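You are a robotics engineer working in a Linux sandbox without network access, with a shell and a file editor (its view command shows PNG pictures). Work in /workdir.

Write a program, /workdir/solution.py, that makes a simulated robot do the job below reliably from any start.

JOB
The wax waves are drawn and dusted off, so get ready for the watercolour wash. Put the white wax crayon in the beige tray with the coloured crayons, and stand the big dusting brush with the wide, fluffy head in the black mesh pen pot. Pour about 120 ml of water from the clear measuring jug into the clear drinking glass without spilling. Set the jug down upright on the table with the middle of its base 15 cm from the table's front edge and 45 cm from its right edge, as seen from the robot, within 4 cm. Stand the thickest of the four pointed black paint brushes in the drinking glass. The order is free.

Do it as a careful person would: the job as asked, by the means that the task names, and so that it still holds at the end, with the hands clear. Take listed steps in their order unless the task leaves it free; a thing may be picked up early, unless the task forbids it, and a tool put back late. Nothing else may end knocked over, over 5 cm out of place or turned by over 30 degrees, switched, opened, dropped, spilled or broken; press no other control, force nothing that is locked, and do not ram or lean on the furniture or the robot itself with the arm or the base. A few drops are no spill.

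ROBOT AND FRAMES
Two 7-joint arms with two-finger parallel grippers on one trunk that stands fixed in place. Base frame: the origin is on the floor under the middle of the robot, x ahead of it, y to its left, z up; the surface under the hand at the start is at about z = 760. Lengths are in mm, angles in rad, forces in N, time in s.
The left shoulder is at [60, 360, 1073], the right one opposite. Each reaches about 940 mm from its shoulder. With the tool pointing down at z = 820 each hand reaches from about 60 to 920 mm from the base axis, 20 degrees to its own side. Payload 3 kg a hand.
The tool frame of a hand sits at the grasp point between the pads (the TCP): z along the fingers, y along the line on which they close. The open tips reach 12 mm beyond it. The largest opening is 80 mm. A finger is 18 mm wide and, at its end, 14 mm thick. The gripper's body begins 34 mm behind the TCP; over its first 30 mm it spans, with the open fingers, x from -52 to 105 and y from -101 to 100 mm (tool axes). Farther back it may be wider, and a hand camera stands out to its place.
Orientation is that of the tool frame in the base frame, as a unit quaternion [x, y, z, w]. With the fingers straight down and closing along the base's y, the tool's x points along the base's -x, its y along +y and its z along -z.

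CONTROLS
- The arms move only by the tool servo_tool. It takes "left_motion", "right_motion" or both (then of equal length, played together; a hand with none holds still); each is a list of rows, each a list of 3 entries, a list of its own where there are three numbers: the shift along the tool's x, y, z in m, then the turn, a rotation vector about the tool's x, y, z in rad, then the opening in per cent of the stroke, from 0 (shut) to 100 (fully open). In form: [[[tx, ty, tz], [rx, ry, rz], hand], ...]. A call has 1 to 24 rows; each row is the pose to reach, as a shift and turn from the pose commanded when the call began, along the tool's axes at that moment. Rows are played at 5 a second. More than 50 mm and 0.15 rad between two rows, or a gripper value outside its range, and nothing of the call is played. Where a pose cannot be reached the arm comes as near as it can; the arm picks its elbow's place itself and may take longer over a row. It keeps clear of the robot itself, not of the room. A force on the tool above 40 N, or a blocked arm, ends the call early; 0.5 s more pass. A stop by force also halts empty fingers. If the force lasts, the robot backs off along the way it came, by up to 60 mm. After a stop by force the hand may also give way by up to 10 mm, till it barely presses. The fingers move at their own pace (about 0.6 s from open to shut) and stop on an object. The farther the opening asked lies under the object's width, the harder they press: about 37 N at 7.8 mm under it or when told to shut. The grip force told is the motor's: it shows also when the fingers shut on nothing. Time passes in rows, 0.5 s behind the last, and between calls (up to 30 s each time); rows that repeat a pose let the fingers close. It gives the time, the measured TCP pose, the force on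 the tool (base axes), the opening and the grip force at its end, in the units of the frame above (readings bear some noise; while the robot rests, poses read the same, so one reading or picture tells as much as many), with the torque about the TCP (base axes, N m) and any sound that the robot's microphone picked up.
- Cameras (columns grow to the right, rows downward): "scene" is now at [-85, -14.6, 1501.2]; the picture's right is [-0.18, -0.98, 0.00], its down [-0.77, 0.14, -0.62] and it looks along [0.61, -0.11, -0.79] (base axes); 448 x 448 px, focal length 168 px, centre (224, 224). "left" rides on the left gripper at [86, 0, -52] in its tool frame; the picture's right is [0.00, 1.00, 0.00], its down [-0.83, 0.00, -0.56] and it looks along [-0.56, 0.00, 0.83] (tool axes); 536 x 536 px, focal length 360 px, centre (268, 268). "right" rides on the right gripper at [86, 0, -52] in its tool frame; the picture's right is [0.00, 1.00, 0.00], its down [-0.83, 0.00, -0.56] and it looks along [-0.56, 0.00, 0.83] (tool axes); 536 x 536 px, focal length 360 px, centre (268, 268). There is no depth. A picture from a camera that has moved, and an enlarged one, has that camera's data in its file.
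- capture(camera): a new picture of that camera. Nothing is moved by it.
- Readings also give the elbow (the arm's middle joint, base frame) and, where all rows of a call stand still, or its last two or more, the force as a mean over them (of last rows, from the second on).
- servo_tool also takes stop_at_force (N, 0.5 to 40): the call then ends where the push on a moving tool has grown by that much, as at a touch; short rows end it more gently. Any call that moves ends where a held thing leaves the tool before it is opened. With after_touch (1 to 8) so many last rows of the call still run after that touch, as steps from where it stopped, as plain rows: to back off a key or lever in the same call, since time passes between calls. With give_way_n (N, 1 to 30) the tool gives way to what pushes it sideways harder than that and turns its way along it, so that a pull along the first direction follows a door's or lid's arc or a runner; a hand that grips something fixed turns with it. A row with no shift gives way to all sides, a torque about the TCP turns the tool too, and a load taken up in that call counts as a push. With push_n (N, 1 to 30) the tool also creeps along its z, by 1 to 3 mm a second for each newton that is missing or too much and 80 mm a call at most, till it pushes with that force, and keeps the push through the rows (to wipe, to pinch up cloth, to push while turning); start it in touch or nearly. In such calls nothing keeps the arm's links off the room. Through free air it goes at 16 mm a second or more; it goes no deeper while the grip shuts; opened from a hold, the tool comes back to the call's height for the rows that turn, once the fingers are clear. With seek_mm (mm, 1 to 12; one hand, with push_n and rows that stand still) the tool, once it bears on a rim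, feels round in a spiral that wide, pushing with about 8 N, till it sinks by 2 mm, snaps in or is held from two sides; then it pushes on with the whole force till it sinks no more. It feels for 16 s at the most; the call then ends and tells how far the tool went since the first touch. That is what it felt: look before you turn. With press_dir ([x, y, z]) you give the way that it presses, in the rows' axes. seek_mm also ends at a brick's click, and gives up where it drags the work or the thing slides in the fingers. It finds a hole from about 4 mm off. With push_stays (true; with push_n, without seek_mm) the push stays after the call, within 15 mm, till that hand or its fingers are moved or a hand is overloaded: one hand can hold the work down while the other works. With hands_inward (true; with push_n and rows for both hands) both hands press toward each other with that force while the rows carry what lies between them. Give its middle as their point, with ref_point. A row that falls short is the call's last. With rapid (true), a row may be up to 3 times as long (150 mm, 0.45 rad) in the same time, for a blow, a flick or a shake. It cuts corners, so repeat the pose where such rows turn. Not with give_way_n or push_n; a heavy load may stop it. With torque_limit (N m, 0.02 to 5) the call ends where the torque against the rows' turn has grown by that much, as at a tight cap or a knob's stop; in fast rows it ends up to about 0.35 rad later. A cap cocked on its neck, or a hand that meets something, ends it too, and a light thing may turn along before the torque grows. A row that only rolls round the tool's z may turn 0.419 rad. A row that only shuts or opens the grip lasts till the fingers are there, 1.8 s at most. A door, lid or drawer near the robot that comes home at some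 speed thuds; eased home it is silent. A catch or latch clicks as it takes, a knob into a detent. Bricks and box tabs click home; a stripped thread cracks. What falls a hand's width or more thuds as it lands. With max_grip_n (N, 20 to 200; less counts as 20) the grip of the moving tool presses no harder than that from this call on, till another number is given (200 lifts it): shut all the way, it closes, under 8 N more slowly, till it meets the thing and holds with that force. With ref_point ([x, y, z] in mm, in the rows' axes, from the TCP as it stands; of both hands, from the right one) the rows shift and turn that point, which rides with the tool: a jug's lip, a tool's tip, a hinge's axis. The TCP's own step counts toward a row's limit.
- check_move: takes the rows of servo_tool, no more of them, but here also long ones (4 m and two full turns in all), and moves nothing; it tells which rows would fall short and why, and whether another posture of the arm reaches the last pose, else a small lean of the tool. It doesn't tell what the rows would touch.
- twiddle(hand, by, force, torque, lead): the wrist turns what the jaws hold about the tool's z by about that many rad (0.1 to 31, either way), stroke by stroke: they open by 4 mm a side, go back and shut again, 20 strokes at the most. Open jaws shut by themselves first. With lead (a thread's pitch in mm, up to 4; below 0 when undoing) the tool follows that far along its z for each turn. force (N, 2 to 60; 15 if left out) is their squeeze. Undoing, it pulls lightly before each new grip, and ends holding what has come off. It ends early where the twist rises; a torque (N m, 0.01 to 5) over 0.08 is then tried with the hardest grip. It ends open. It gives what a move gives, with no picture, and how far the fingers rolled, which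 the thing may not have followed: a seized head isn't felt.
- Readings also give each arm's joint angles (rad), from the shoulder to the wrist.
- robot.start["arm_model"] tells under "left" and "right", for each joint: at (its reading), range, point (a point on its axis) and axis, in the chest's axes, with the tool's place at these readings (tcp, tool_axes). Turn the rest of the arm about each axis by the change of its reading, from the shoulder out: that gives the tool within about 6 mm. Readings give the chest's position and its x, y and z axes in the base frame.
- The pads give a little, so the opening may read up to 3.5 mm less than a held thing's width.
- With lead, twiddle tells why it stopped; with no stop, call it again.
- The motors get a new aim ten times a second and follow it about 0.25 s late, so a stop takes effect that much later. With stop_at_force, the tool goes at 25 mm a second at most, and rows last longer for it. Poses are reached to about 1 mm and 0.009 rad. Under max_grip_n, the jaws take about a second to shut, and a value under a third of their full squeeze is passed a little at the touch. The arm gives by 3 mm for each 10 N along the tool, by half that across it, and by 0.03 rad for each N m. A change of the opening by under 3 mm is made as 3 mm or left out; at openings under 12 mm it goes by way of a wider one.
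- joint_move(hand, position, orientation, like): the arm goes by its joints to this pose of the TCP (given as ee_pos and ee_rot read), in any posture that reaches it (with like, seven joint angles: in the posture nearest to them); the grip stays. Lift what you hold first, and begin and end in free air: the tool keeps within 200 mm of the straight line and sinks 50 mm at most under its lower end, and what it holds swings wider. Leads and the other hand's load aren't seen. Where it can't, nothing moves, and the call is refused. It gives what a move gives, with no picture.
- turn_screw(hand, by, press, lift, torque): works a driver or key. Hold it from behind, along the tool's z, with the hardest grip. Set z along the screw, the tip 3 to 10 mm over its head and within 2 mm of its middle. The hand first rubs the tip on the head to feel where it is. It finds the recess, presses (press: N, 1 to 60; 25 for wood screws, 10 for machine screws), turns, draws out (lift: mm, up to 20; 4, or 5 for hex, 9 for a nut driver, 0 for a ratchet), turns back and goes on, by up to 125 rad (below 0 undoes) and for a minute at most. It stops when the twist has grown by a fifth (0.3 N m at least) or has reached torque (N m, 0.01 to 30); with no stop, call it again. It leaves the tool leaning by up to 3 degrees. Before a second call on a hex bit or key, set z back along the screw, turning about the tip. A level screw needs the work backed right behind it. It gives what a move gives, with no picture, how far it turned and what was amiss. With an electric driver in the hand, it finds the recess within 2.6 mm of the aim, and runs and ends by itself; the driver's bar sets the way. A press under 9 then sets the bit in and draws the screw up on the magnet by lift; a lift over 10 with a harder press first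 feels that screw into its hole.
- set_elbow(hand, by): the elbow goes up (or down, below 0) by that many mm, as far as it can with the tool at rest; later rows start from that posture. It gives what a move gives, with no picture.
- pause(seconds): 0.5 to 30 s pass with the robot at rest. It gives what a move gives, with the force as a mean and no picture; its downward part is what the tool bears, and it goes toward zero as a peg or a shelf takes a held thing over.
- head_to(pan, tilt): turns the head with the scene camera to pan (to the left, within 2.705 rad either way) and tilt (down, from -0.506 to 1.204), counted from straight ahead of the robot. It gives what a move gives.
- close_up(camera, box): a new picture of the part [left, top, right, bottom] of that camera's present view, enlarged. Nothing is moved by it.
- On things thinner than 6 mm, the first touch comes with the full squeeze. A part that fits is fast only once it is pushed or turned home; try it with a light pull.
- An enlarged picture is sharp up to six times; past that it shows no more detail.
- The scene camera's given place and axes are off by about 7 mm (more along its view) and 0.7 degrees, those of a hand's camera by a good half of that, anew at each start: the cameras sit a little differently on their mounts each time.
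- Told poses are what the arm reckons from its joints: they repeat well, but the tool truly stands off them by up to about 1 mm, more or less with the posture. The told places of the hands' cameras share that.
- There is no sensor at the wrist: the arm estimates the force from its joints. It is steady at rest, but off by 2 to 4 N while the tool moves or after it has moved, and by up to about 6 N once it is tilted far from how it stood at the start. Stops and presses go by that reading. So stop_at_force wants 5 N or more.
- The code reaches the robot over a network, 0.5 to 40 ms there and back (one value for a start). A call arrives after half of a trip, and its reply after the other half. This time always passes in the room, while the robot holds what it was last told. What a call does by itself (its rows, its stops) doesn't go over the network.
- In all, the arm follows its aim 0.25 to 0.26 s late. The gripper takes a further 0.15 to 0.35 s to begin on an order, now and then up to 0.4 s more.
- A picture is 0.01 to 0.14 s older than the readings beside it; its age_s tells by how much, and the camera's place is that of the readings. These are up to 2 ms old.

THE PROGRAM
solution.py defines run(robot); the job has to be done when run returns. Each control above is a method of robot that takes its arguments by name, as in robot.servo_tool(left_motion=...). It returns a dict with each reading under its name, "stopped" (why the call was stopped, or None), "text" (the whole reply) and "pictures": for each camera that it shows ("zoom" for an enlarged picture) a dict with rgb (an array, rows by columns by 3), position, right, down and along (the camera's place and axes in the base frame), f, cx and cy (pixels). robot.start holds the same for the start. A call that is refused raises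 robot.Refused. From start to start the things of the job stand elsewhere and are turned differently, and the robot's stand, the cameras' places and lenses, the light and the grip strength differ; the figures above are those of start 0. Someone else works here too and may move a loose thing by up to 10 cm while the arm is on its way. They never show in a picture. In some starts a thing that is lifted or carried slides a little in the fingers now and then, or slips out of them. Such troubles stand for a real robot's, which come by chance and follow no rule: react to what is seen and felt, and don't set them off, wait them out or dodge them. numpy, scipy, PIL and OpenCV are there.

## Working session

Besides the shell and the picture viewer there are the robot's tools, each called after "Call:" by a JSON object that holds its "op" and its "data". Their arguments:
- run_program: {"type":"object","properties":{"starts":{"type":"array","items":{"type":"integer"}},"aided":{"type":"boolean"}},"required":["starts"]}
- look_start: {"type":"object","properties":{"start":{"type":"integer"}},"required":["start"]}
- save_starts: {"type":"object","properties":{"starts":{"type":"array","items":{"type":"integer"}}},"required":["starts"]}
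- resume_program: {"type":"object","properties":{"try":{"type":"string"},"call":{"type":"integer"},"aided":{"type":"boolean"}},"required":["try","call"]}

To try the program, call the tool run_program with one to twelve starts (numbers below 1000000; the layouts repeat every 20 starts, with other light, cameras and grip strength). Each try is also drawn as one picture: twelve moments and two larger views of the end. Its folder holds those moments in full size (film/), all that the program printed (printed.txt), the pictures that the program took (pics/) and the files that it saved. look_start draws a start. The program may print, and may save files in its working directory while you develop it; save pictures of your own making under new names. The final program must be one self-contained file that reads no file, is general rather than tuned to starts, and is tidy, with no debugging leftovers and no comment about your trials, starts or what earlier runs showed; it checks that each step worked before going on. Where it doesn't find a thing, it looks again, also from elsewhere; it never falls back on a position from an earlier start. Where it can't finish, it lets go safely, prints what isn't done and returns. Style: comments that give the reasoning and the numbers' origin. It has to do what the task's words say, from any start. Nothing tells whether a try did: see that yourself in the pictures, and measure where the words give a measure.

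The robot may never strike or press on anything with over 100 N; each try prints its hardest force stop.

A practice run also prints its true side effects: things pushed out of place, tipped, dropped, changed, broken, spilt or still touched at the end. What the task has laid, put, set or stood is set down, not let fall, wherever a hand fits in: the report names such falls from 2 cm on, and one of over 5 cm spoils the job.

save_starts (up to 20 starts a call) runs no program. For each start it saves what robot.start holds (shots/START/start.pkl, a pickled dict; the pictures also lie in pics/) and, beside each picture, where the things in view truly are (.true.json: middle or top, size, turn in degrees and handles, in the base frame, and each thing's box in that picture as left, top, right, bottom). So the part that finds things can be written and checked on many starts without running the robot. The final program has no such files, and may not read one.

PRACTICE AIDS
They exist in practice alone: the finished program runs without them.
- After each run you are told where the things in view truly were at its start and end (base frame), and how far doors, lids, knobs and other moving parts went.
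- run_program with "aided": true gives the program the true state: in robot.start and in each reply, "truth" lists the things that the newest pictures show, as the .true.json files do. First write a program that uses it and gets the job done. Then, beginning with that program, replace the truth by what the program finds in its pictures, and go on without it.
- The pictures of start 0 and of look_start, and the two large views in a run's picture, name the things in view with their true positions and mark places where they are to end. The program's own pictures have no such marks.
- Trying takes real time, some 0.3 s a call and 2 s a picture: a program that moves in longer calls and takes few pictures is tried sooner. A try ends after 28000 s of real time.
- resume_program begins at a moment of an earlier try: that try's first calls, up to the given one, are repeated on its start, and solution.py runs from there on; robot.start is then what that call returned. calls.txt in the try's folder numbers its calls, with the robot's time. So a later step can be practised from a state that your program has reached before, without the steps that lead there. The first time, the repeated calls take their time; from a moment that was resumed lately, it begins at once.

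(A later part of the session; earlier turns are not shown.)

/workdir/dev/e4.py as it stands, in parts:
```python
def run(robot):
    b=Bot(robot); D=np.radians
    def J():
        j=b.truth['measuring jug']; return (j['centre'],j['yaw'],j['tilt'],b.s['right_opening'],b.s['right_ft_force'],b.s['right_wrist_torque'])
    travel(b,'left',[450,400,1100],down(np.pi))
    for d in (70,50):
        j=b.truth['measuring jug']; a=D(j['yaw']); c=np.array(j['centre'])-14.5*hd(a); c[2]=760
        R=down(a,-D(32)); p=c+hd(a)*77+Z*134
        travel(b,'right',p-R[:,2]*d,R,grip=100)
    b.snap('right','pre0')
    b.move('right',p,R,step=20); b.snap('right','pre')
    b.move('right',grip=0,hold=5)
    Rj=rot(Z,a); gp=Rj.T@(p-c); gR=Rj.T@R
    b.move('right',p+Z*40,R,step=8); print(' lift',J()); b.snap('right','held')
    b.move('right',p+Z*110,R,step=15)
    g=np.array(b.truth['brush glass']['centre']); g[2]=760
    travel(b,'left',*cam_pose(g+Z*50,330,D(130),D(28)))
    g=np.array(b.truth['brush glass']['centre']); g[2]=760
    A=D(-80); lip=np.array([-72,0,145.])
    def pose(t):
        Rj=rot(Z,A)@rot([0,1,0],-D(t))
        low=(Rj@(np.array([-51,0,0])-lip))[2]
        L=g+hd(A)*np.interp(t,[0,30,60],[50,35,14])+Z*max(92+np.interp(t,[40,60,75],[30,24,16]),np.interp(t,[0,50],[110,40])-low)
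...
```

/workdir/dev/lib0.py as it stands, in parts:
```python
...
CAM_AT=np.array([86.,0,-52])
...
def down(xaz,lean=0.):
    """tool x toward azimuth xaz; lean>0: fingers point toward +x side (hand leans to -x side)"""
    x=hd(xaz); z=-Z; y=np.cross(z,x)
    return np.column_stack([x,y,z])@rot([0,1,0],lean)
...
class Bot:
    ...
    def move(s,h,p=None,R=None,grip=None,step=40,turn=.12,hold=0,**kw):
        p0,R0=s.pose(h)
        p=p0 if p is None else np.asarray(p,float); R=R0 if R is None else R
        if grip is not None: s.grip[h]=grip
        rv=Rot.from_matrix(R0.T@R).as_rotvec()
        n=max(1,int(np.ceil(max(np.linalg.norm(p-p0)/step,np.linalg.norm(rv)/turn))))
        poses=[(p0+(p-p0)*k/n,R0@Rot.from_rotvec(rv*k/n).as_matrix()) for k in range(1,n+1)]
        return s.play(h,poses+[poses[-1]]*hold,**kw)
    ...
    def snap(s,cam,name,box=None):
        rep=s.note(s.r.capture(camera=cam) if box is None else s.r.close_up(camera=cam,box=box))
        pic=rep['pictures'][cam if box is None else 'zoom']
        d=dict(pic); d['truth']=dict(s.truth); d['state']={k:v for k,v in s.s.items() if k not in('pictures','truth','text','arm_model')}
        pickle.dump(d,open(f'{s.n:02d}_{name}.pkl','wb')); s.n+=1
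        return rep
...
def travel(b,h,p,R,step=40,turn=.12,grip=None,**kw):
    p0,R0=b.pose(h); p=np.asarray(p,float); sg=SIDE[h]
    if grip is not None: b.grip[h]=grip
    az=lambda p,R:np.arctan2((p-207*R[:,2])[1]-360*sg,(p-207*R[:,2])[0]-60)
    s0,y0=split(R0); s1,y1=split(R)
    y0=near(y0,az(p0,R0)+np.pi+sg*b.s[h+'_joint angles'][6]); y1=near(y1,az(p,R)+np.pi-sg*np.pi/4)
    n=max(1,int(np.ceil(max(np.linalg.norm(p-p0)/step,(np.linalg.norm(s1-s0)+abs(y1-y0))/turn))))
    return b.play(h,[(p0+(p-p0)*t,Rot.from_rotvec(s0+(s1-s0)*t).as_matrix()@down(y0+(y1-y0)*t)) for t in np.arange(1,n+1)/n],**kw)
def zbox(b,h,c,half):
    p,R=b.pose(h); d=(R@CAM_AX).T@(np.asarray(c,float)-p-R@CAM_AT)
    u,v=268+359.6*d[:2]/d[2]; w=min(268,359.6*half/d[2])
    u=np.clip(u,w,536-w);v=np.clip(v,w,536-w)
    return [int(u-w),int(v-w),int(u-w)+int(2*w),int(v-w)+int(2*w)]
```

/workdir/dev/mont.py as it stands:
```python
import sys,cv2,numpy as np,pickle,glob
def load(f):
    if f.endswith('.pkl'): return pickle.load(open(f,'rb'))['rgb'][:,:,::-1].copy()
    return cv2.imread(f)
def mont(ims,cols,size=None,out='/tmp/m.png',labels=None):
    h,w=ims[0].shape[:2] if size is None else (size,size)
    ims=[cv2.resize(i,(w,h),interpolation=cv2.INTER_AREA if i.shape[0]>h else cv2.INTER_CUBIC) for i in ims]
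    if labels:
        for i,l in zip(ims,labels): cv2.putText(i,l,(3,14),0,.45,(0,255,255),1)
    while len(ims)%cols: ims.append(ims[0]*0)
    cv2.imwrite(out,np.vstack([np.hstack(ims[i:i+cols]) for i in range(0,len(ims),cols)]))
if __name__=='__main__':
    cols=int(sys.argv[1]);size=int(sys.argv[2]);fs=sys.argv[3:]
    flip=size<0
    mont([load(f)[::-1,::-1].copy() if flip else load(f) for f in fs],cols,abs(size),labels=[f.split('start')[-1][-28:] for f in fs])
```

Call:
{"op": "run_program", "data": {"starts": [5], "aided": true}}

```text
start 5: the program ran to its end; ended at 105 s after 73 calls; force stops 0; side effects: none; picture: runs/005_start5/film.png
truly, at the start (base frame, mm): white wax crayon middle [786.0, 5.0, 768.0], turned 93.0 degrees; crayon tray top [447.0, 237.0, 762.0], turned 66.0 degrees; soft dusting brush middle [362.0, 15.0, 770.0], turned 104.0 degrees; pen pot top [590.0, 240.0, 764.0], turned -90.0 degrees; measuring jug middle [413.0, -336.0, 832.0], turned -39.0 degrees; brush glass middle [481.0, -13.0, 806.0], turned 151.0 degrees; front of the craft table top [455.0, -50.0, 760.0], turned -90.0 degrees; thick paint brush middle [603.0, -34.0, 766.0], turned 75.0 degrees; pen pot middle [590.0, 240.0, 809.0], turned -90.0 degrees; green wax crayon middle [440.0, 220.0, 766.0], turned 156.0 degrees; blue wax crayon middle [435.0, 210.0, 766.0], turned 158.0 degrees; crayon tray middle [447.0, 237.0, 769.0], turned 66.0 degrees; red wax crayon middle [431.0, 199.0, 766.0], turned 156.0 degrees; orange wax crayon middle [426.0, 189.0, 766.0], turned 158.0 degrees; yellow wax crayon middle [421.0, 178.0, 766.0], turned 156.0 degrees; mixing flap middle [668.0, -221.0, 771.0], turned to 180.0 degrees (shut 0.0, open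 180.0)
truly, at the end (base frame, mm): white wax crayon middle [786.0, 5.0, 768.0], turned 93.0 degrees; soft dusting brush middle [362.0, 15.0, 770.0], turned 104.0 degrees; pen pot top [590.0, 240.0, 764.0], turned -90.0 degrees; measuring jug middle [417.0, -339.0, 832.0], turned -39.0 degrees; brush glass middle [481.0, -13.0, 806.0], turned 151.0 degrees; front of the craft table top [455.0, -50.0, 760.0], turned -90.0 degrees; thick paint brush middle [603.0, -34.0, 766.0], turned 75.0 degrees; brush glass top [481.0, -13.0, 772.0], turned 151.0 degrees; yellow wax crayon middle [421.0, 178.0, 766.0], turned 156.0 degrees; orange wax crayon middle [426.0, 189.0, 766.0], turned 158.0 degrees; red wax crayon middle [431.0, 199.0, 766.0], turned 156.0 degrees; blue wax crayon middle [435.0, 210.0, 766.0], turned 158.0 degrees; green wax crayon middle [440.0, 220.0, 766.0], turned 156.0 degrees; crayon tray middle [447.0, 237.0, 769.0], turned 66.0 degrees; roll of paper tape middle [645.0, -560.0, 766.0], turned -90.0 degrees; pen pot middle [590.0, 240.0, 809.0], turned -90.0 degrees
truly, parts that move: mixing flap turns from 0 (shut) to 180 (open) degrees: 180 at the start, 180 to 180 on the way, 180 at the end; watercolour tin lid turns from 0 (shut) to 180 (open) degrees: 180 at the start, 180 to 180 on the way, 180 at the end
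STOP stopped in row 5 (right hand): the held thing left the tool; the commanded pose is now the measured one
 lift ([417.0, -339.0, 832.0], -39.0, 0, 0.0, [0.0, 0.3, -0.9], [-0.08, 0.27, 0.08])
63 ([417.0, -339.0, 832.0], -39.0, 0, 0.0, [0.2, -0.2, -0.9], [-0.02, -0.03, -0.01]) []
65 ([417.0, -339.0, 832.0], -39.0, 0, 0.0, [-0.7, -0.8, 0.4], [0.25, -0.03, -0.07]) []
67 ([417.0, -339.0, 832.0], -39.0, 0, 0.0, [0.1, -0.4, -0.5], [-0.01, -0.01, -0.13]) []
69 ([417.0, -339.0, 832.0], -39.0, 0, 0.0, [0.9, 0.5, -0.6], [-0.08, 0.05, -0.08]) []
70 ([417.0, -339.0, 832.0], -39.0, 0, 0.0, [0.5, 0.7, 0.1], [-0.06, -0.02, -0.06]) []
71 ([417.0, -339.0, 832.0], -39.0, 0, 0.0, [0.2, 0.0, 0.0], [-0.07, 0.05, -0.01]) []
72 ([417.0, -339.0, 832.0], -39.0, 0, 0.0, [0.9, -0.7, 0.2], [0.06, -0.01, -0.14]) []
73 ([417.0, -339.0, 832.0], -39.0, 0, 0.0, [0.2, 0.2, 0.8], [-0.06, -0.07, -0.06]) []
74 ([417.0, -339.0, 832.0], -39.0, 0, 0.0, [-0.5, -0.5, 0.8], [0.18, -0.07, 0.03]) []
75 ([417.0, -339.0, 832.0], -39.0, 0, 0.0, [0.1, -0.5, 0.0], [0.04, -0.03, -0.07]) []
76 ([417.0, -339.0, 832.0], -39.0, 0, 0.0, [0.6, -0.5, -0.1], [-0.01, -0.04, -0.13]) []
77 ([417.0, -339.0, 832.0], -39.0, 0, 0.0, [-0.4, -0.8, 0.1], [0.03, -0.11, -0.07]) []
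78 ([417.0, -339.0, 832.0], -39.0, 0, 0.0, [-0.3, -0.4, -0.1], [0.01, -0.05, -0.11]) []
79 ([417.0, -339.0, 832.0], -39.0, 0, 0.0, [0.2, 0.3, 0.0], [0.04, -0.01, -0.08]) []
80 ([417.0, -339.0, 832.0], -39.0, 0, 0.0, [-0.6, -0.4, 0.1], [0.08, -0.11, -0.09]) []
{'name': 'brush glass', 'centre': [481.0, -13.0, 806.0], 'size': [80.0, 78.0, 92.0], 'yaw': 151.0, 'tilt': 0, 'foot_top_z': [760.0, 852.0]} {'name': 'measuring jug', 'centre': [417.0, -339.0, 832.0], 'size': [173.0, 120.0, 145.0], 'yaw': -39.0, 'tilt': 0, 'foot_top_z': [760.0, 905.0], 'handles': [[480.0, -390.0, 840.0]]} [0.431, 0.314, 0.452, 1.883, -0.724, 1.63, -0.635] [0.768, -0.445, -0.017, 3.033, 0.592, 0.086, -0.698]
([417.0, -339.0, 832.0], -39.0, 0, 0.0, [0.3, 0.0, -0.8], [0.02, 0.18, 0.1]) [ 483.6 -425.4  888.9]
```

```bash
cd /workdir && python3 - <<'E'
s=open('dev/e4.py').read()
a=s.index("    for d in (70,50):"); e=s.index("    b.move('right',p+Z*110")
blk=s[a:e]
s=s[:a]+"    for att in range(3):\n"+''.join('    '+l+'\n' for l in blk.splitlines())+"        if b.s['right_opening']>10: break\n"+s[e:]
open('dev/e4.py','w').write(s)
E
cat dev/lib0.py dev/e4.py > solution.py
```

```text
(no output)
```

Call:
{"op": "run_program", "data": {"starts": [5], "aided": true}}

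```text
start 5: the program ran to its end; ended at 105 s after 73 calls; force stops 0; side effects: spilled 16 ml or g; something was spilt; picture: runs/006_start5/film.png
truly, at the start (base frame, mm): white wax crayon middle [786.0, 5.0, 768.0], turned 93.0 degrees; crayon tray top [447.0, 237.0, 762.0], turned 66.0 degrees; soft dusting brush middle [362.0, 15.0, 770.0], turned 104.0 degrees; pen pot top [590.0, 240.0, 764.0], turned -90.0 degrees; measuring jug middle [413.0, -336.0, 832.0], turned -39.0 degrees; brush glass middle [481.0, -13.0, 806.0], turned 151.0 degrees; front of the craft table top [455.0, -50.0, 760.0], turned -90.0 degrees; thick paint brush middle [603.0, -34.0, 766.0], turned 75.0 degrees; pen pot middle [590.0, 240.0, 809.0], turned -90.0 degrees; green wax crayon middle [440.0, 220.0, 766.0], turned 156.0 degrees; blue wax crayon middle [435.0, 210.0, 766.0], turned 158.0 degrees; crayon tray middle [447.0, 237.0, 769.0], turned 66.0 degrees; red wax crayon middle [431.0, 199.0, 766.0], turned 156.0 degrees; orange wax crayon middle [426.0, 189.0, 766.0], turned 158.0 degrees; yellow wax crayon middle [421.0, 178.0, 766.0], turned 156.0 degrees; mixing flap middle [668.0, -221.0, 771.0], turned to 180.0 degrees (shut 0.0, open 180.0)
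truly, at the end (base frame, mm): white wax crayon middle [786.0, 5.0, 768.0], turned 93.0 degrees; soft dusting brush middle [362.0, 15.0, 770.0], turned 104.0 degrees; pen pot top [590.0, 240.0, 764.0], turned -90.0 degrees; measuring jug middle [472.0, -364.0, 832.0], turned -80.0 degrees; brush glass middle [481.0, -13.0, 806.0], turned 151.0 degrees; front of the craft table top [455.0, -50.0, 760.0], turned -90.0 degrees; thick paint brush middle [603.0, -34.0, 766.0], turned 75.0 degrees; brush glass top [481.0, -13.0, 772.0], turned 151.0 degrees; yellow wax crayon middle [421.0, 178.0, 766.0], turned 156.0 degrees; orange wax crayon middle [426.0, 189.0, 766.0], turned 158.0 degrees; red wax crayon middle [431.0, 199.0, 766.0], turned 156.0 degrees; blue wax crayon middle [435.0, 210.0, 766.0], turned 158.0 degrees; green wax crayon middle [440.0, 220.0, 766.0], turned 156.0 degrees; crayon tray middle [447.0, 237.0, 769.0], turned 66.0 degrees; roll of paper tape middle [645.0, -560.0, 766.0], turned -90.0 degrees; pen pot middle [590.0, 240.0, 809.0], turned -90.0 degrees
truly, parts that move: mixing flap turns from 0 (shut) to 180 (open) degrees: 180 at the start, 180 to 180 on the way, 180 at the end; watercolour tin lid turns from 0 (shut) to 180 (open) degrees: 180 at the start, 180 to 180 on the way, 180 at the end
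 lift ([417.0, -339.0, 868.0], -39.0, 4, 22.0, [0.5, 0.1, -4.9], [-0.24, 0.06, 0.03])
63 ([505.0, -145.0, 924.0], -80.0, 73, 22.0, [0.0, -0.2, -3.8], [0.1, -0.04, -0.01]) []
65 ([504.0, -143.0, 927.0], -80.0, 76, 22.0, [-0.6, -0.8, -1.8], [0.28, -0.04, -0.07]) []
67 ([504.0, -141.0, 929.0], -81.0, 77, 22.0, [0.0, -0.2, -2.6], [0.12, -0.06, -0.1]) []
69 ([503.0, -139.0, 932.0], -80.0, 79, 22.0, [0.2, 0.0, -2.4], [0.03, 0.01, 0.03]) []
70 ([504.0, -138.0, 934.0], -80.0, 80, 22.0, [0.2, 0.3, -1.7], [0.08, 0.0, -0.02]) []
71 ([503.0, -137.0, 935.0], -79.0, 81, 21.7, [0.0, -0.2, -1.7], [0.02, 0.05, 0.01]) []
72 ([503.0, -136.0, 937.0], -83.0, 83, 21.7, [0.2, -0.6, -1.5], [0.29, 0.03, -0.11]) []
73 ([503.0, -135.0, 938.0], -78.0, 83, 21.7, [0.0, 0.4, -1.1], [0.03, -0.04, -0.06]) []
74 ([502.0, -134.0, 939.0], -81.0, 84, 21.7, [-0.6, -0.8, -0.7], [0.3, 0.01, -0.01]) []
75 ([502.0, -132.0, 941.0], -79.0, 85, 21.7, [-0.6, -1.4, -0.9], [0.33, -0.06, 0.01]) []
76 ([503.0, -131.0, 943.0], -84.0, 86, 21.7, [-0.1, -0.9, -1.3], [0.08, -0.02, -0.11]) []
77 ([502.0, -129.0, 944.0], -78.0, 87, 21.7, [-0.8, -0.4, -1.7], [0.13, -0.06, -0.06]) []
78 ([502.0, -128.0, 947.0], -88.0, 88, 21.7, [-0.1, -1.5, -1.6], [0.08, 0.04, -0.06]) []
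79 ([501.0, -127.0, 948.0], -66.0, 89, 21.7, [0.2, -0.5, -2.1], [0.09, 0.05, -0.12]) []
80 ([501.0, -125.0, 950.0], -150.0, 90, 21.7, [0.3, -0.7, -1.7], [0.1, -0.03, -0.15]) []
{'name': 'brush glass', 'centre': [481.0, -13.0, 806.0], 'size': [80.0, 78.0, 92.0], 'yaw': 151.0, 'tilt': 0, 'foot_top_z': [760.0, 852.0]} {'name': 'measuring jug', 'centre': [501.0, -125.0, 950.0], 'size': [173.0, 120.0, 145.0], 'yaw': -150.0, 'tilt': 90, 'foot_top_z': [863.0, 1036.0], 'handles': [[500.0, -118.0, 1030.0]]} [0.424, 0.316, 0.459, 1.881, -0.721, 1.63, -0.632] [0.775, -0.442, -0.03, 3.032, 0.586, 0.082, -0.702]
STOP stopped in row 5 (right hand): the force on the tool changed by as much as was asked; the commanded pose now lies on the row's line, as far along as the tool got
([472.0, -364.0, 833.0], -80.0, 0, 21.7, [0.2, 0.4, -0.4], [-0.18, 0.25, 0.05]) [ 483.6 -426.3  896.1]
```

```bash
cd /workdir; cd runs/006_start5; ls *.pkl | tr '\n' ' '; python3 ../../dev/mont.py 4 -460 00*.pkl 01*.pkl 02*.pkl *w060.pkl *w063.pkl *w065.pkl *w067.pkl *w070.pkl *s073.pkl *w080.pkl *full.pkl *own.pkl
```

```text
00_pre0.pkl 01_pre.pkl 02_held.pkl 03_w060.pkl 04_w063.pkl 05_w065.pkl 06_w067.pkl 07_w069.pkl 08_w070.pkl 09_w071.pkl 10_w072.pkl 11_s073.pkl 12_w073.pkl 13_w074.pkl 14_w075.pkl 15_s076.pkl 16_w076.pkl 17_w077.pkl 18_w078.pkl 19_w079.pkl 20_w080.pkl 21_full.pkl 22_own.pkl 23_end.pkl 
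```

View /tmp/m.png

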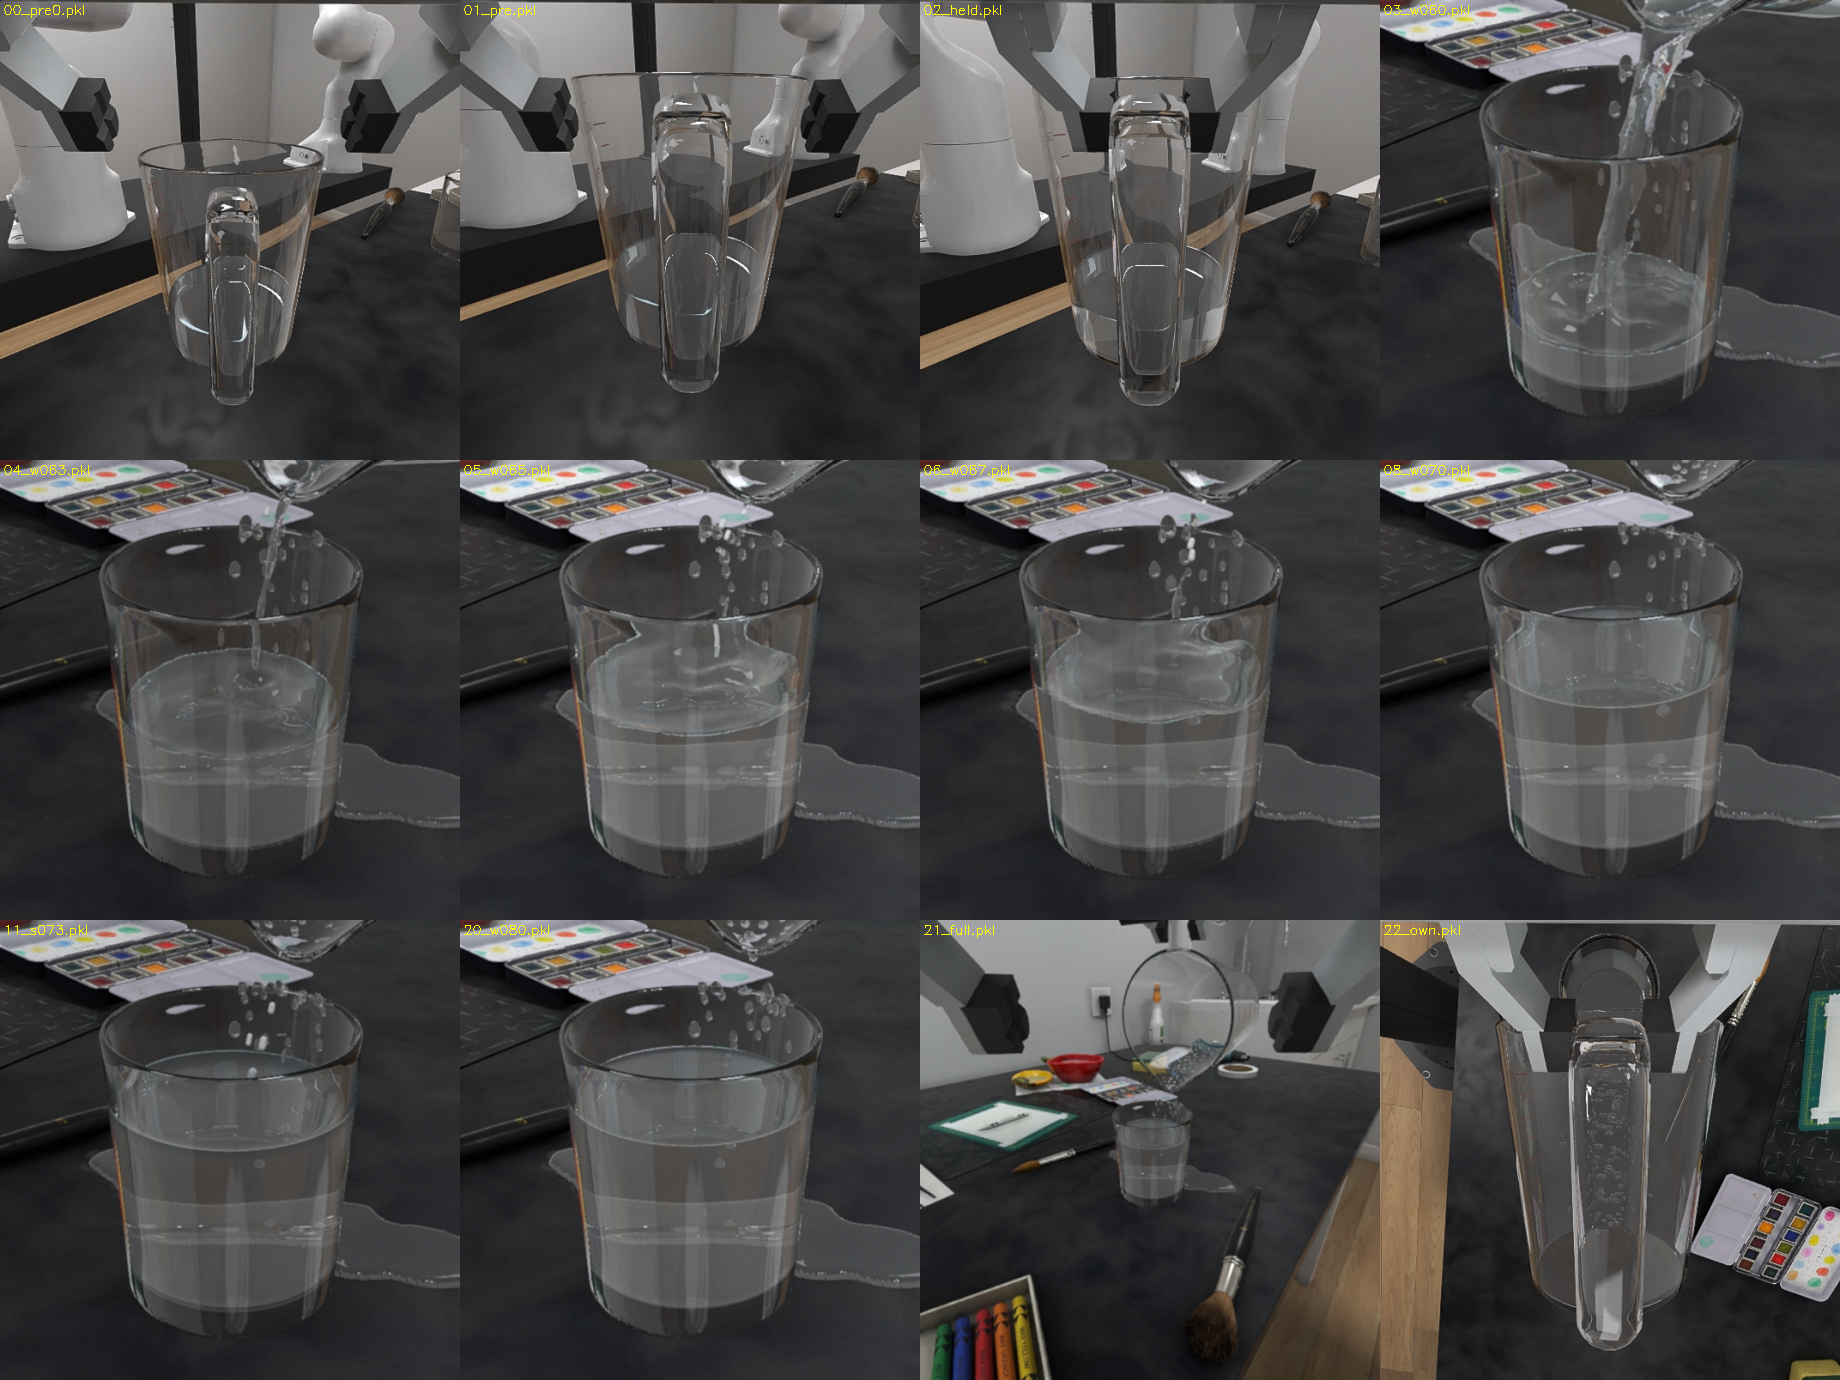

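```bash
cd /workdir && cat > dev/e5.py <<'E'
def over(x,y,z,xaz):
    R=down(np.radians(xaz),np.arctan2(.5615,.8275))
    return np.array([x,y,z])-R@CAM_AT,R
def run(robot):
    b=Bot(robot); D=np.radians; t0=time.time(); rng=np.random.default_rng()
    pickle.dump({k:robot.start['pictures'][k] for k in robot.start['pictures']},open('start.pkl','wb'))
    travel(b,'left',*over(470,330,1220,180)); t1=time.time(); b.snap('left','L1'); t2=time.time()
    travel(b,'right',*over(470,-130,1220,180)); b.snap('right','R1')
    travel(b,'right',*over(450,-350,1220,140)); b.snap('right','R2')
    travel(b,'right',[450,-440,1100],down(D(100))); b.snap('right','R3')
    travel(b,'left',*over(490,80,1220,215)); b.snap('left','L2')
    travel(b,'left',[470,230,1100],down(D(90))); b.snap('left','L3')
    t3=time.time()
    def look(h,name,z,tag,half=None):
        t=b.truth[name]; c=np.array(t.get('centre',t.get('top')))+rng.normal(0,5,3)
        travel(b,h,*over(c[0],c[1],z,180)); b.snap(h,tag,None if half is None else zbox(b,h,c,half))
    look('left','brush glass',1120,'glass',90)
    look('left','soft dusting brush',1100,'duster',130)
    look('left','crayon tray',1100,'tray',130)
    look('left','pen pot',1120,'pot',90)
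    look('left','thick paint brush',1100,'brush',140)
    c=np.array(b.truth['white wax crayon']['centre'])
    travel(b,'left',[c[0]-30,c[1],1000],down(np.pi)); b.snap('left','crayon',zbox(b,'left',c,100))
    travel(b,'left',[450,400,1100],down(np.pi))
    look('right','measuring jug',1200,'jug',150)
    print('times',round(t1-t0,1),round(t2-t1,1),round(t3-t0,1),round(time.time()-t0,1),time.strftime('%X'))
E
cat dev/lib0.py dev/e5.py > solution.py
```

```text
(no output)
```

Call:
{"op": "run_program", "data": {"starts": [20,21,22,23], "aided": true}}

```text
start 20: the program ran to its end; ended at 39 s after 27 calls; force stops 0; side effects: none; picture: runs/007_start20/film.png
truly, at the start (base frame, mm): white wax crayon middle [786.0, 155.0, 768.0], turned 93.0 degrees; crayon tray top [469.0, 221.0, 762.0], turned 151.0 degrees; soft dusting brush middle [346.0, 239.0, 770.0], turned -92.0 degrees; pen pot top [590.0, 390.0, 764.0], turned -90.0 degrees; measuring jug middle [465.0, -300.0, 832.0], turned -87.0 degrees; brush glass middle [434.0, 66.0, 806.0], turned -30.0 degrees; thick paint brush middle [632.0, 86.0, 766.0], turned 81.0 degrees; pen pot middle [590.0, 390.0, 809.0], turned -90.0 degrees; fine paint brush middle [722.0, 323.0, 763.0], turned 4.0 degrees; thin paint brush middle [742.0, 315.0, 764.0], turned 7.0 degrees; medium paint brush middle [751.0, 334.0, 765.0], turned 0.0 degrees; yellow wax crayon middle [525.0, 190.0, 766.0], turned -119.0 degrees; orange wax crayon middle [515.0, 195.0, 766.0], turned -118.0 degrees; red wax crayon middle [505.0, 201.0, 766.0], turned -119.0 degrees; mixing flap middle [668.0, -71.0, 771.0], turned to 180.0 degrees (shut 0.0, open 180.0); narrow brush towel middle [761.0, 328.0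, 760.0], its own corners [[646.0, 366.0, 760.0], [648.0, 286.0, 760.0], [877.0, 291.0, 762.0], [875.0, 370.0, 761.0]], 100% lying open
truly, at the end (base frame, mm): white wax crayon middle [786.0, 155.0, 768.0], turned 93.0 degrees; crayon tray top [469.0, 221.0, 762.0], turned 151.0 degrees; soft dusting brush middle [346.0, 239.0, 770.0], turned -92.0 degrees; pen pot top [590.0, 390.0, 764.0], turned -90.0 degrees; measuring jug middle [465.0, -300.0, 832.0], turned -87.0 degrees; brush glass middle [434.0, 66.0, 806.0], turned -30.0 degrees; front of the craft table top [455.0, 100.0, 760.0], turned -90.0 degrees; thick paint brush middle [632.0, 86.0, 766.0], turned 81.0 degrees; pen pot middle [590.0, 390.0, 809.0], turned -90.0 degrees; crayon tray middle [469.0, 221.0, 769.0], turned 151.0 degrees; green wax crayon middle [485.0, 212.0, 766.0], turned -119.0 degrees; roll of paper tape middle [645.0, -410.0, 766.0], turned -90.0 degrees; blue wax crayon middle [495.0, 207.0, 766.0], turned -118.0 degrees; red wax crayon middle [505.0, 201.0, 766.0], turned -119.0 degrees; orange wax crayon middle [515.0, 195.0, 766.0], turned -118.0 degrees; yellow wax crayon middle [525.0, 190.0, 766.0], turned -119.0 degrees
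truly, parts that move: mixing flap turns from 0 (shut) to 180 (open) degrees: 180 at the start, 180 to 180 on the way, 180 at the end; pan clip slides from 0 (shut) to 1 (open) mm: -0.1 at the start, -0.1 to -0.1 on the way, -0.1 at the end
SHORT left (np.float64(28.197807177262806), np.float64(0.007011368647061211)) t: 30.0
left_ee_pos: [678.1, 107.6, 1009.1]
left_ee_rot: [0.001, 0.955, 0.003, -0.295]
left_ft_force: [1.7, 2.7, 0.7]
left_wrist_torque: [-0.17, 0.14, 0.14]
left_opening: 80.0
left_finger_force: 0.2
left_joint angles: [0.293, 1.1, 0.098, 0.471, 0.127, 2.136, 0.396]
left_elbow: [363.0, 259.9, 1143.0]
times 3.0 1.1 31.2 76.5 01:13:06

start 21: the program ran to its end; ended at 40 s after 27 calls; force stops 0; side effects: none; picture: runs/007_start21/film.png
truly, at the start (base frame, mm): white wax crayon middle [736.0, 105.0, 768.0], turned 93.0 degrees; crayon tray top [394.0, 397.0, 762.0], turned -124.0 degrees; soft dusting brush middle [313.0, -13.0, 770.0], turned 112.0 degrees; pen pot top [540.0, 340.0, 764.0], turned -90.0 degrees; measuring jug middle [383.0, -194.0, 832.0], turned 5.0 degrees; brush glass middle [388.0, 224.0, 806.0], turned 85.0 degrees; front of the craft table top [405.0, 50.0, 760.0], turned -90.0 degrees; thick paint brush middle [535.0, 38.0, 766.0], turned -74.0 degrees; brush glass top [388.0, 224.0, 772.0], turned 85.0 degrees; mixing flap middle [618.0, -121.0, 771.0], turned to 180.0 degrees (shut 0.0, open 180.0); orange pan of yellow paint middle [665.0, -123.0, 766.0], turned -101.0 degrees; dark violet paint pan middle [669.0, -104.0, 766.0], turned -101.0 degrees; pink paint pan middle [661.0, -145.0, 766.0], turned -101.0 degrees; crimson paint pan middle [673.0, -83.0, 766.0], turned -101.0 degrees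; dark indigo paint pan middle [658.0, -161.0, 766.0], turned -101.0 degrees; brown paint pan middle [655.0, -177.0, 766.0], turned -101.0 degrees
truly, at the end (base frame, mm): white wax crayon middle [736.0, 105.0, 768.0], turned 93.0 degrees; crayon tray top [394.0, 397.0, 762.0], turned -124.0 degrees; soft dusting brush middle [313.0, -13.0, 770.0], turned 112.0 degrees; measuring jug middle [383.0, -194.0, 832.0], turned 5.0 degrees; brush glass middle [388.0, 224.0, 806.0], turned 85.0 degrees; front of the craft table top [405.0, 50.0, 760.0], turned -90.0 degrees; thick paint brush middle [535.0, 38.0, 766.0], turned -74.0 degrees; brush glass top [388.0, 224.0, 772.0], turned 85.0 degrees; pen pot middle [540.0, 340.0, 809.0], turned -90.0 degrees; blue wax crayon middle [411.0, 421.0, 766.0], turned -33.0 degrees; red wax crayon middle [417.0, 431.0, 766.0], turned -34.0 degrees; green wax crayon middle [404.0, 412.0, 766.0], turned -34.0 degrees; orange wax crayon middle [423.0, 440.0, 766.0], turned -33.0 degrees; yellow wax crayon middle [430.0, 450.0, 766.0], turned -34.0 degrees; crayon tray middle [394.0, 397.0, 769.0], turned -124.0 degrees; mixing flap middle [618.0, -121.0, 771.0], turned to 180.0 degrees (shut 0.0, open 180.0)
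truly, parts that move: mixing flap turns from 0 (shut) to 180 (open) degrees: 180 at the start, 180 to 180 on the way, 180 at the end; heat tool switch slides from 0 (shut) to 12 (open) mm: 0 at the start, 0 to 0 on the way, 0 at the end
times 3.0 1.1 33.7 84.7 01:13:15

start 22: the program ran to its end; ended at 38 s after 27 calls; force stops 0; side effects: none; picture: runs/007_start22/film.png
truly, at the start (base frame, mm): white wax crayon middle [786.0, 105.0, 768.0], turned 93.0 degrees; crayon tray top [510.0, 157.0, 762.0], turned -79.0 degrees; soft dusting brush middle [381.0, 286.0, 770.0], turned 91.0 degrees; pen pot top [590.0, 340.0, 764.0], turned -90.0 degrees; measuring jug middle [502.0, -166.0, 832.0], turned -113.0 degrees; brush glass middle [354.0, 86.0, 806.0], turned -6.0 degrees; front of the craft table top [455.0, 50.0, 760.0], turned -90.0 degrees; thick paint brush middle [605.0, 130.0, 766.0], turned 86.0 degrees; pen pot middle [590.0, 340.0, 809.0], turned -90.0 degrees; yellow wax crayon middle [498.0, 220.0, 766.0], turned 11.0 degrees; orange wax crayon middle [500.0, 209.0, 766.0], turned 12.0 degrees; red wax crayon middle [502.0, 197.0, 766.0], turned 11.0 degrees; mixing flap middle [668.0, -121.0, 771.0], turned to 180.0 degrees (shut 0.0, open 180.0); blue wax crayon middle [504.0, 186.0, 766.0], turned 12.0 degrees; green wax crayon middle [507.0, 175.0, 766.0], turned 11.0 degrees; crayon tray middle [510.0, 157.0, 769.0], turned -79.0 degrees
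truly, at the end (base frame, mm): white wax crayon middle [786.0, 105.0, 768.0], turned 93.0 degrees; crayon tray top [510.0, 157.0, 762.0], turned -79.0 degrees; soft dusting brush middle [381.0, 286.0, 770.0], turned 91.0 degrees; pen pot top [590.0, 340.0, 764.0], turned -90.0 degrees; measuring jug middle [502.0, -166.0, 832.0], turned -113.0 degrees; brush glass middle [354.0, 86.0, 806.0], turned -6.0 degrees; front of the craft table top [455.0, 50.0, 760.0], turned -90.0 degrees; thick paint brush middle [605.0, 130.0, 766.0], turned 86.0 degrees; pen pot middle [590.0, 340.0, 809.0], turned -90.0 degrees; mixing flap middle [668.0, -121.0, 771.0], turned to 180.0 degrees (shut 0.0, open 180.0); yellow wax crayon middle [498.0, 220.0, 766.0], turned 11.0 degrees; brown paint pan middle [705.0, -177.0, 766.0], turned -101.0 degrees; dark indigo paint pan middle [708.0, -161.0, 766.0], turned -101.0 degrees; pink paint pan middle [711.0, -145.0, 766.0], turned -101.0 degrees; orange wax crayon middle [500.0, 209.0, 766.0], turned 12.0 degrees; orange pan of yellow paint middle [715.0, -122.0, 766.0], turned -101.0 degrees
truly, parts that move: mixing flap turns from 0 (shut) to 180 (open) degrees: 180 at the start, 180 to 180 on the way, 180 at the end
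times 2.7 1.0 29.3 67.1 01:12:55

start 23: the program ran to its end; ended at 39 s after 27 calls; force stops 0; side effects: none; picture: runs/007_start23/film.png
truly, at the start (base frame, mm): white wax crayon middle [736.0, 5.0, 768.0], turned 93.0 degrees; crayon tray top [344.0, 272.0, 762.0], turned -69.0 degrees; soft dusting brush middle [347.0, -41.0, 770.0], turned 68.0 degrees; pen pot top [528.0, 253.0, 764.0], turned -165.0 degrees; measuring jug middle [393.0, -295.0, 832.0], turned 72.0 degrees; brush glass middle [477.0, -46.0, 806.0], turned 32.0 degrees; front of the craft table top [405.0, -50.0, 760.0], turned -90.0 degrees; thick paint brush middle [562.0, -9.0, 766.0], turned -86.0 degrees; pen pot middle [528.0, 253.0, 809.0], turned -165.0 degrees; mixing flap middle [618.0, -221.0, 771.0], turned to 180.0 degrees (shut 0.0, open 180.0); brown paint pan middle [655.0, -277.0, 766.0], turned -101.0 degrees; dark indigo paint pan middle [658.0, -261.0, 766.0], turned -101.0 degrees; pink paint pan middle [661.0, -245.0, 766.0], turned -101.0 degrees; practice card middle [660.0, 340.0, 760.0], turned -86.0 degrees; fine paint brush middle [672.0, 173.0, 763.0], turned 4.0 degrees; orange pan of yellow paint middle [665.0, -223.0, 766.0], turned -101.0 degrees
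truly, at the end (base frame, mm): white wax crayon middle [736.0, 5.0, 768.0], turned 93.0 degrees; crayon tray top [344.0, 272.0, 762.0], turned -69.0 degrees; soft dusting brush middle [347.0, -41.0, 770.0], turned 68.0 degrees; pen pot top [528.0, 253.0, 764.0], turned -165.0 degrees; measuring jug middle [393.0, -295.0, 832.0], turned 72.0 degrees; brush glass middle [477.0, -46.0, 806.0], turned 32.0 degrees; front of the craft table top [405.0, -50.0, 760.0], turned -90.0 degrees; thick paint brush middle [562.0, -9.0, 766.0], turned -86.0 degrees; pen pot middle [528.0, 253.0, 809.0], turned -165.0 degrees; yellow wax crayon middle [322.0, 332.0, 766.0], turned 21.0 degrees; orange wax crayon middle [326.0, 321.0, 766.0], turned 22.0 degrees; red wax crayon middle [330.0, 310.0, 766.0], turned 21.0 degrees; blue wax crayon middle [334.0, 300.0, 766.0], turned 22.0 degrees; green wax crayon middle [338.0, 289.0, 766.0], turned 21.0 degrees; crayon tray middle [344.0, 272.0, 769.0], turned -69.0 degrees; mixing flap middle [618.0, -221.0, 771.0], turned to 180.0 degrees (shut 0.0, open 180.0)
truly, parts that move: mixing flap turns from 0 (shut) to 180 (open) degrees: 180 at the start, 180 to 180 on the way, 180 at the end
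times 3.1 1.1 34.2 83.8 01:13:13
```

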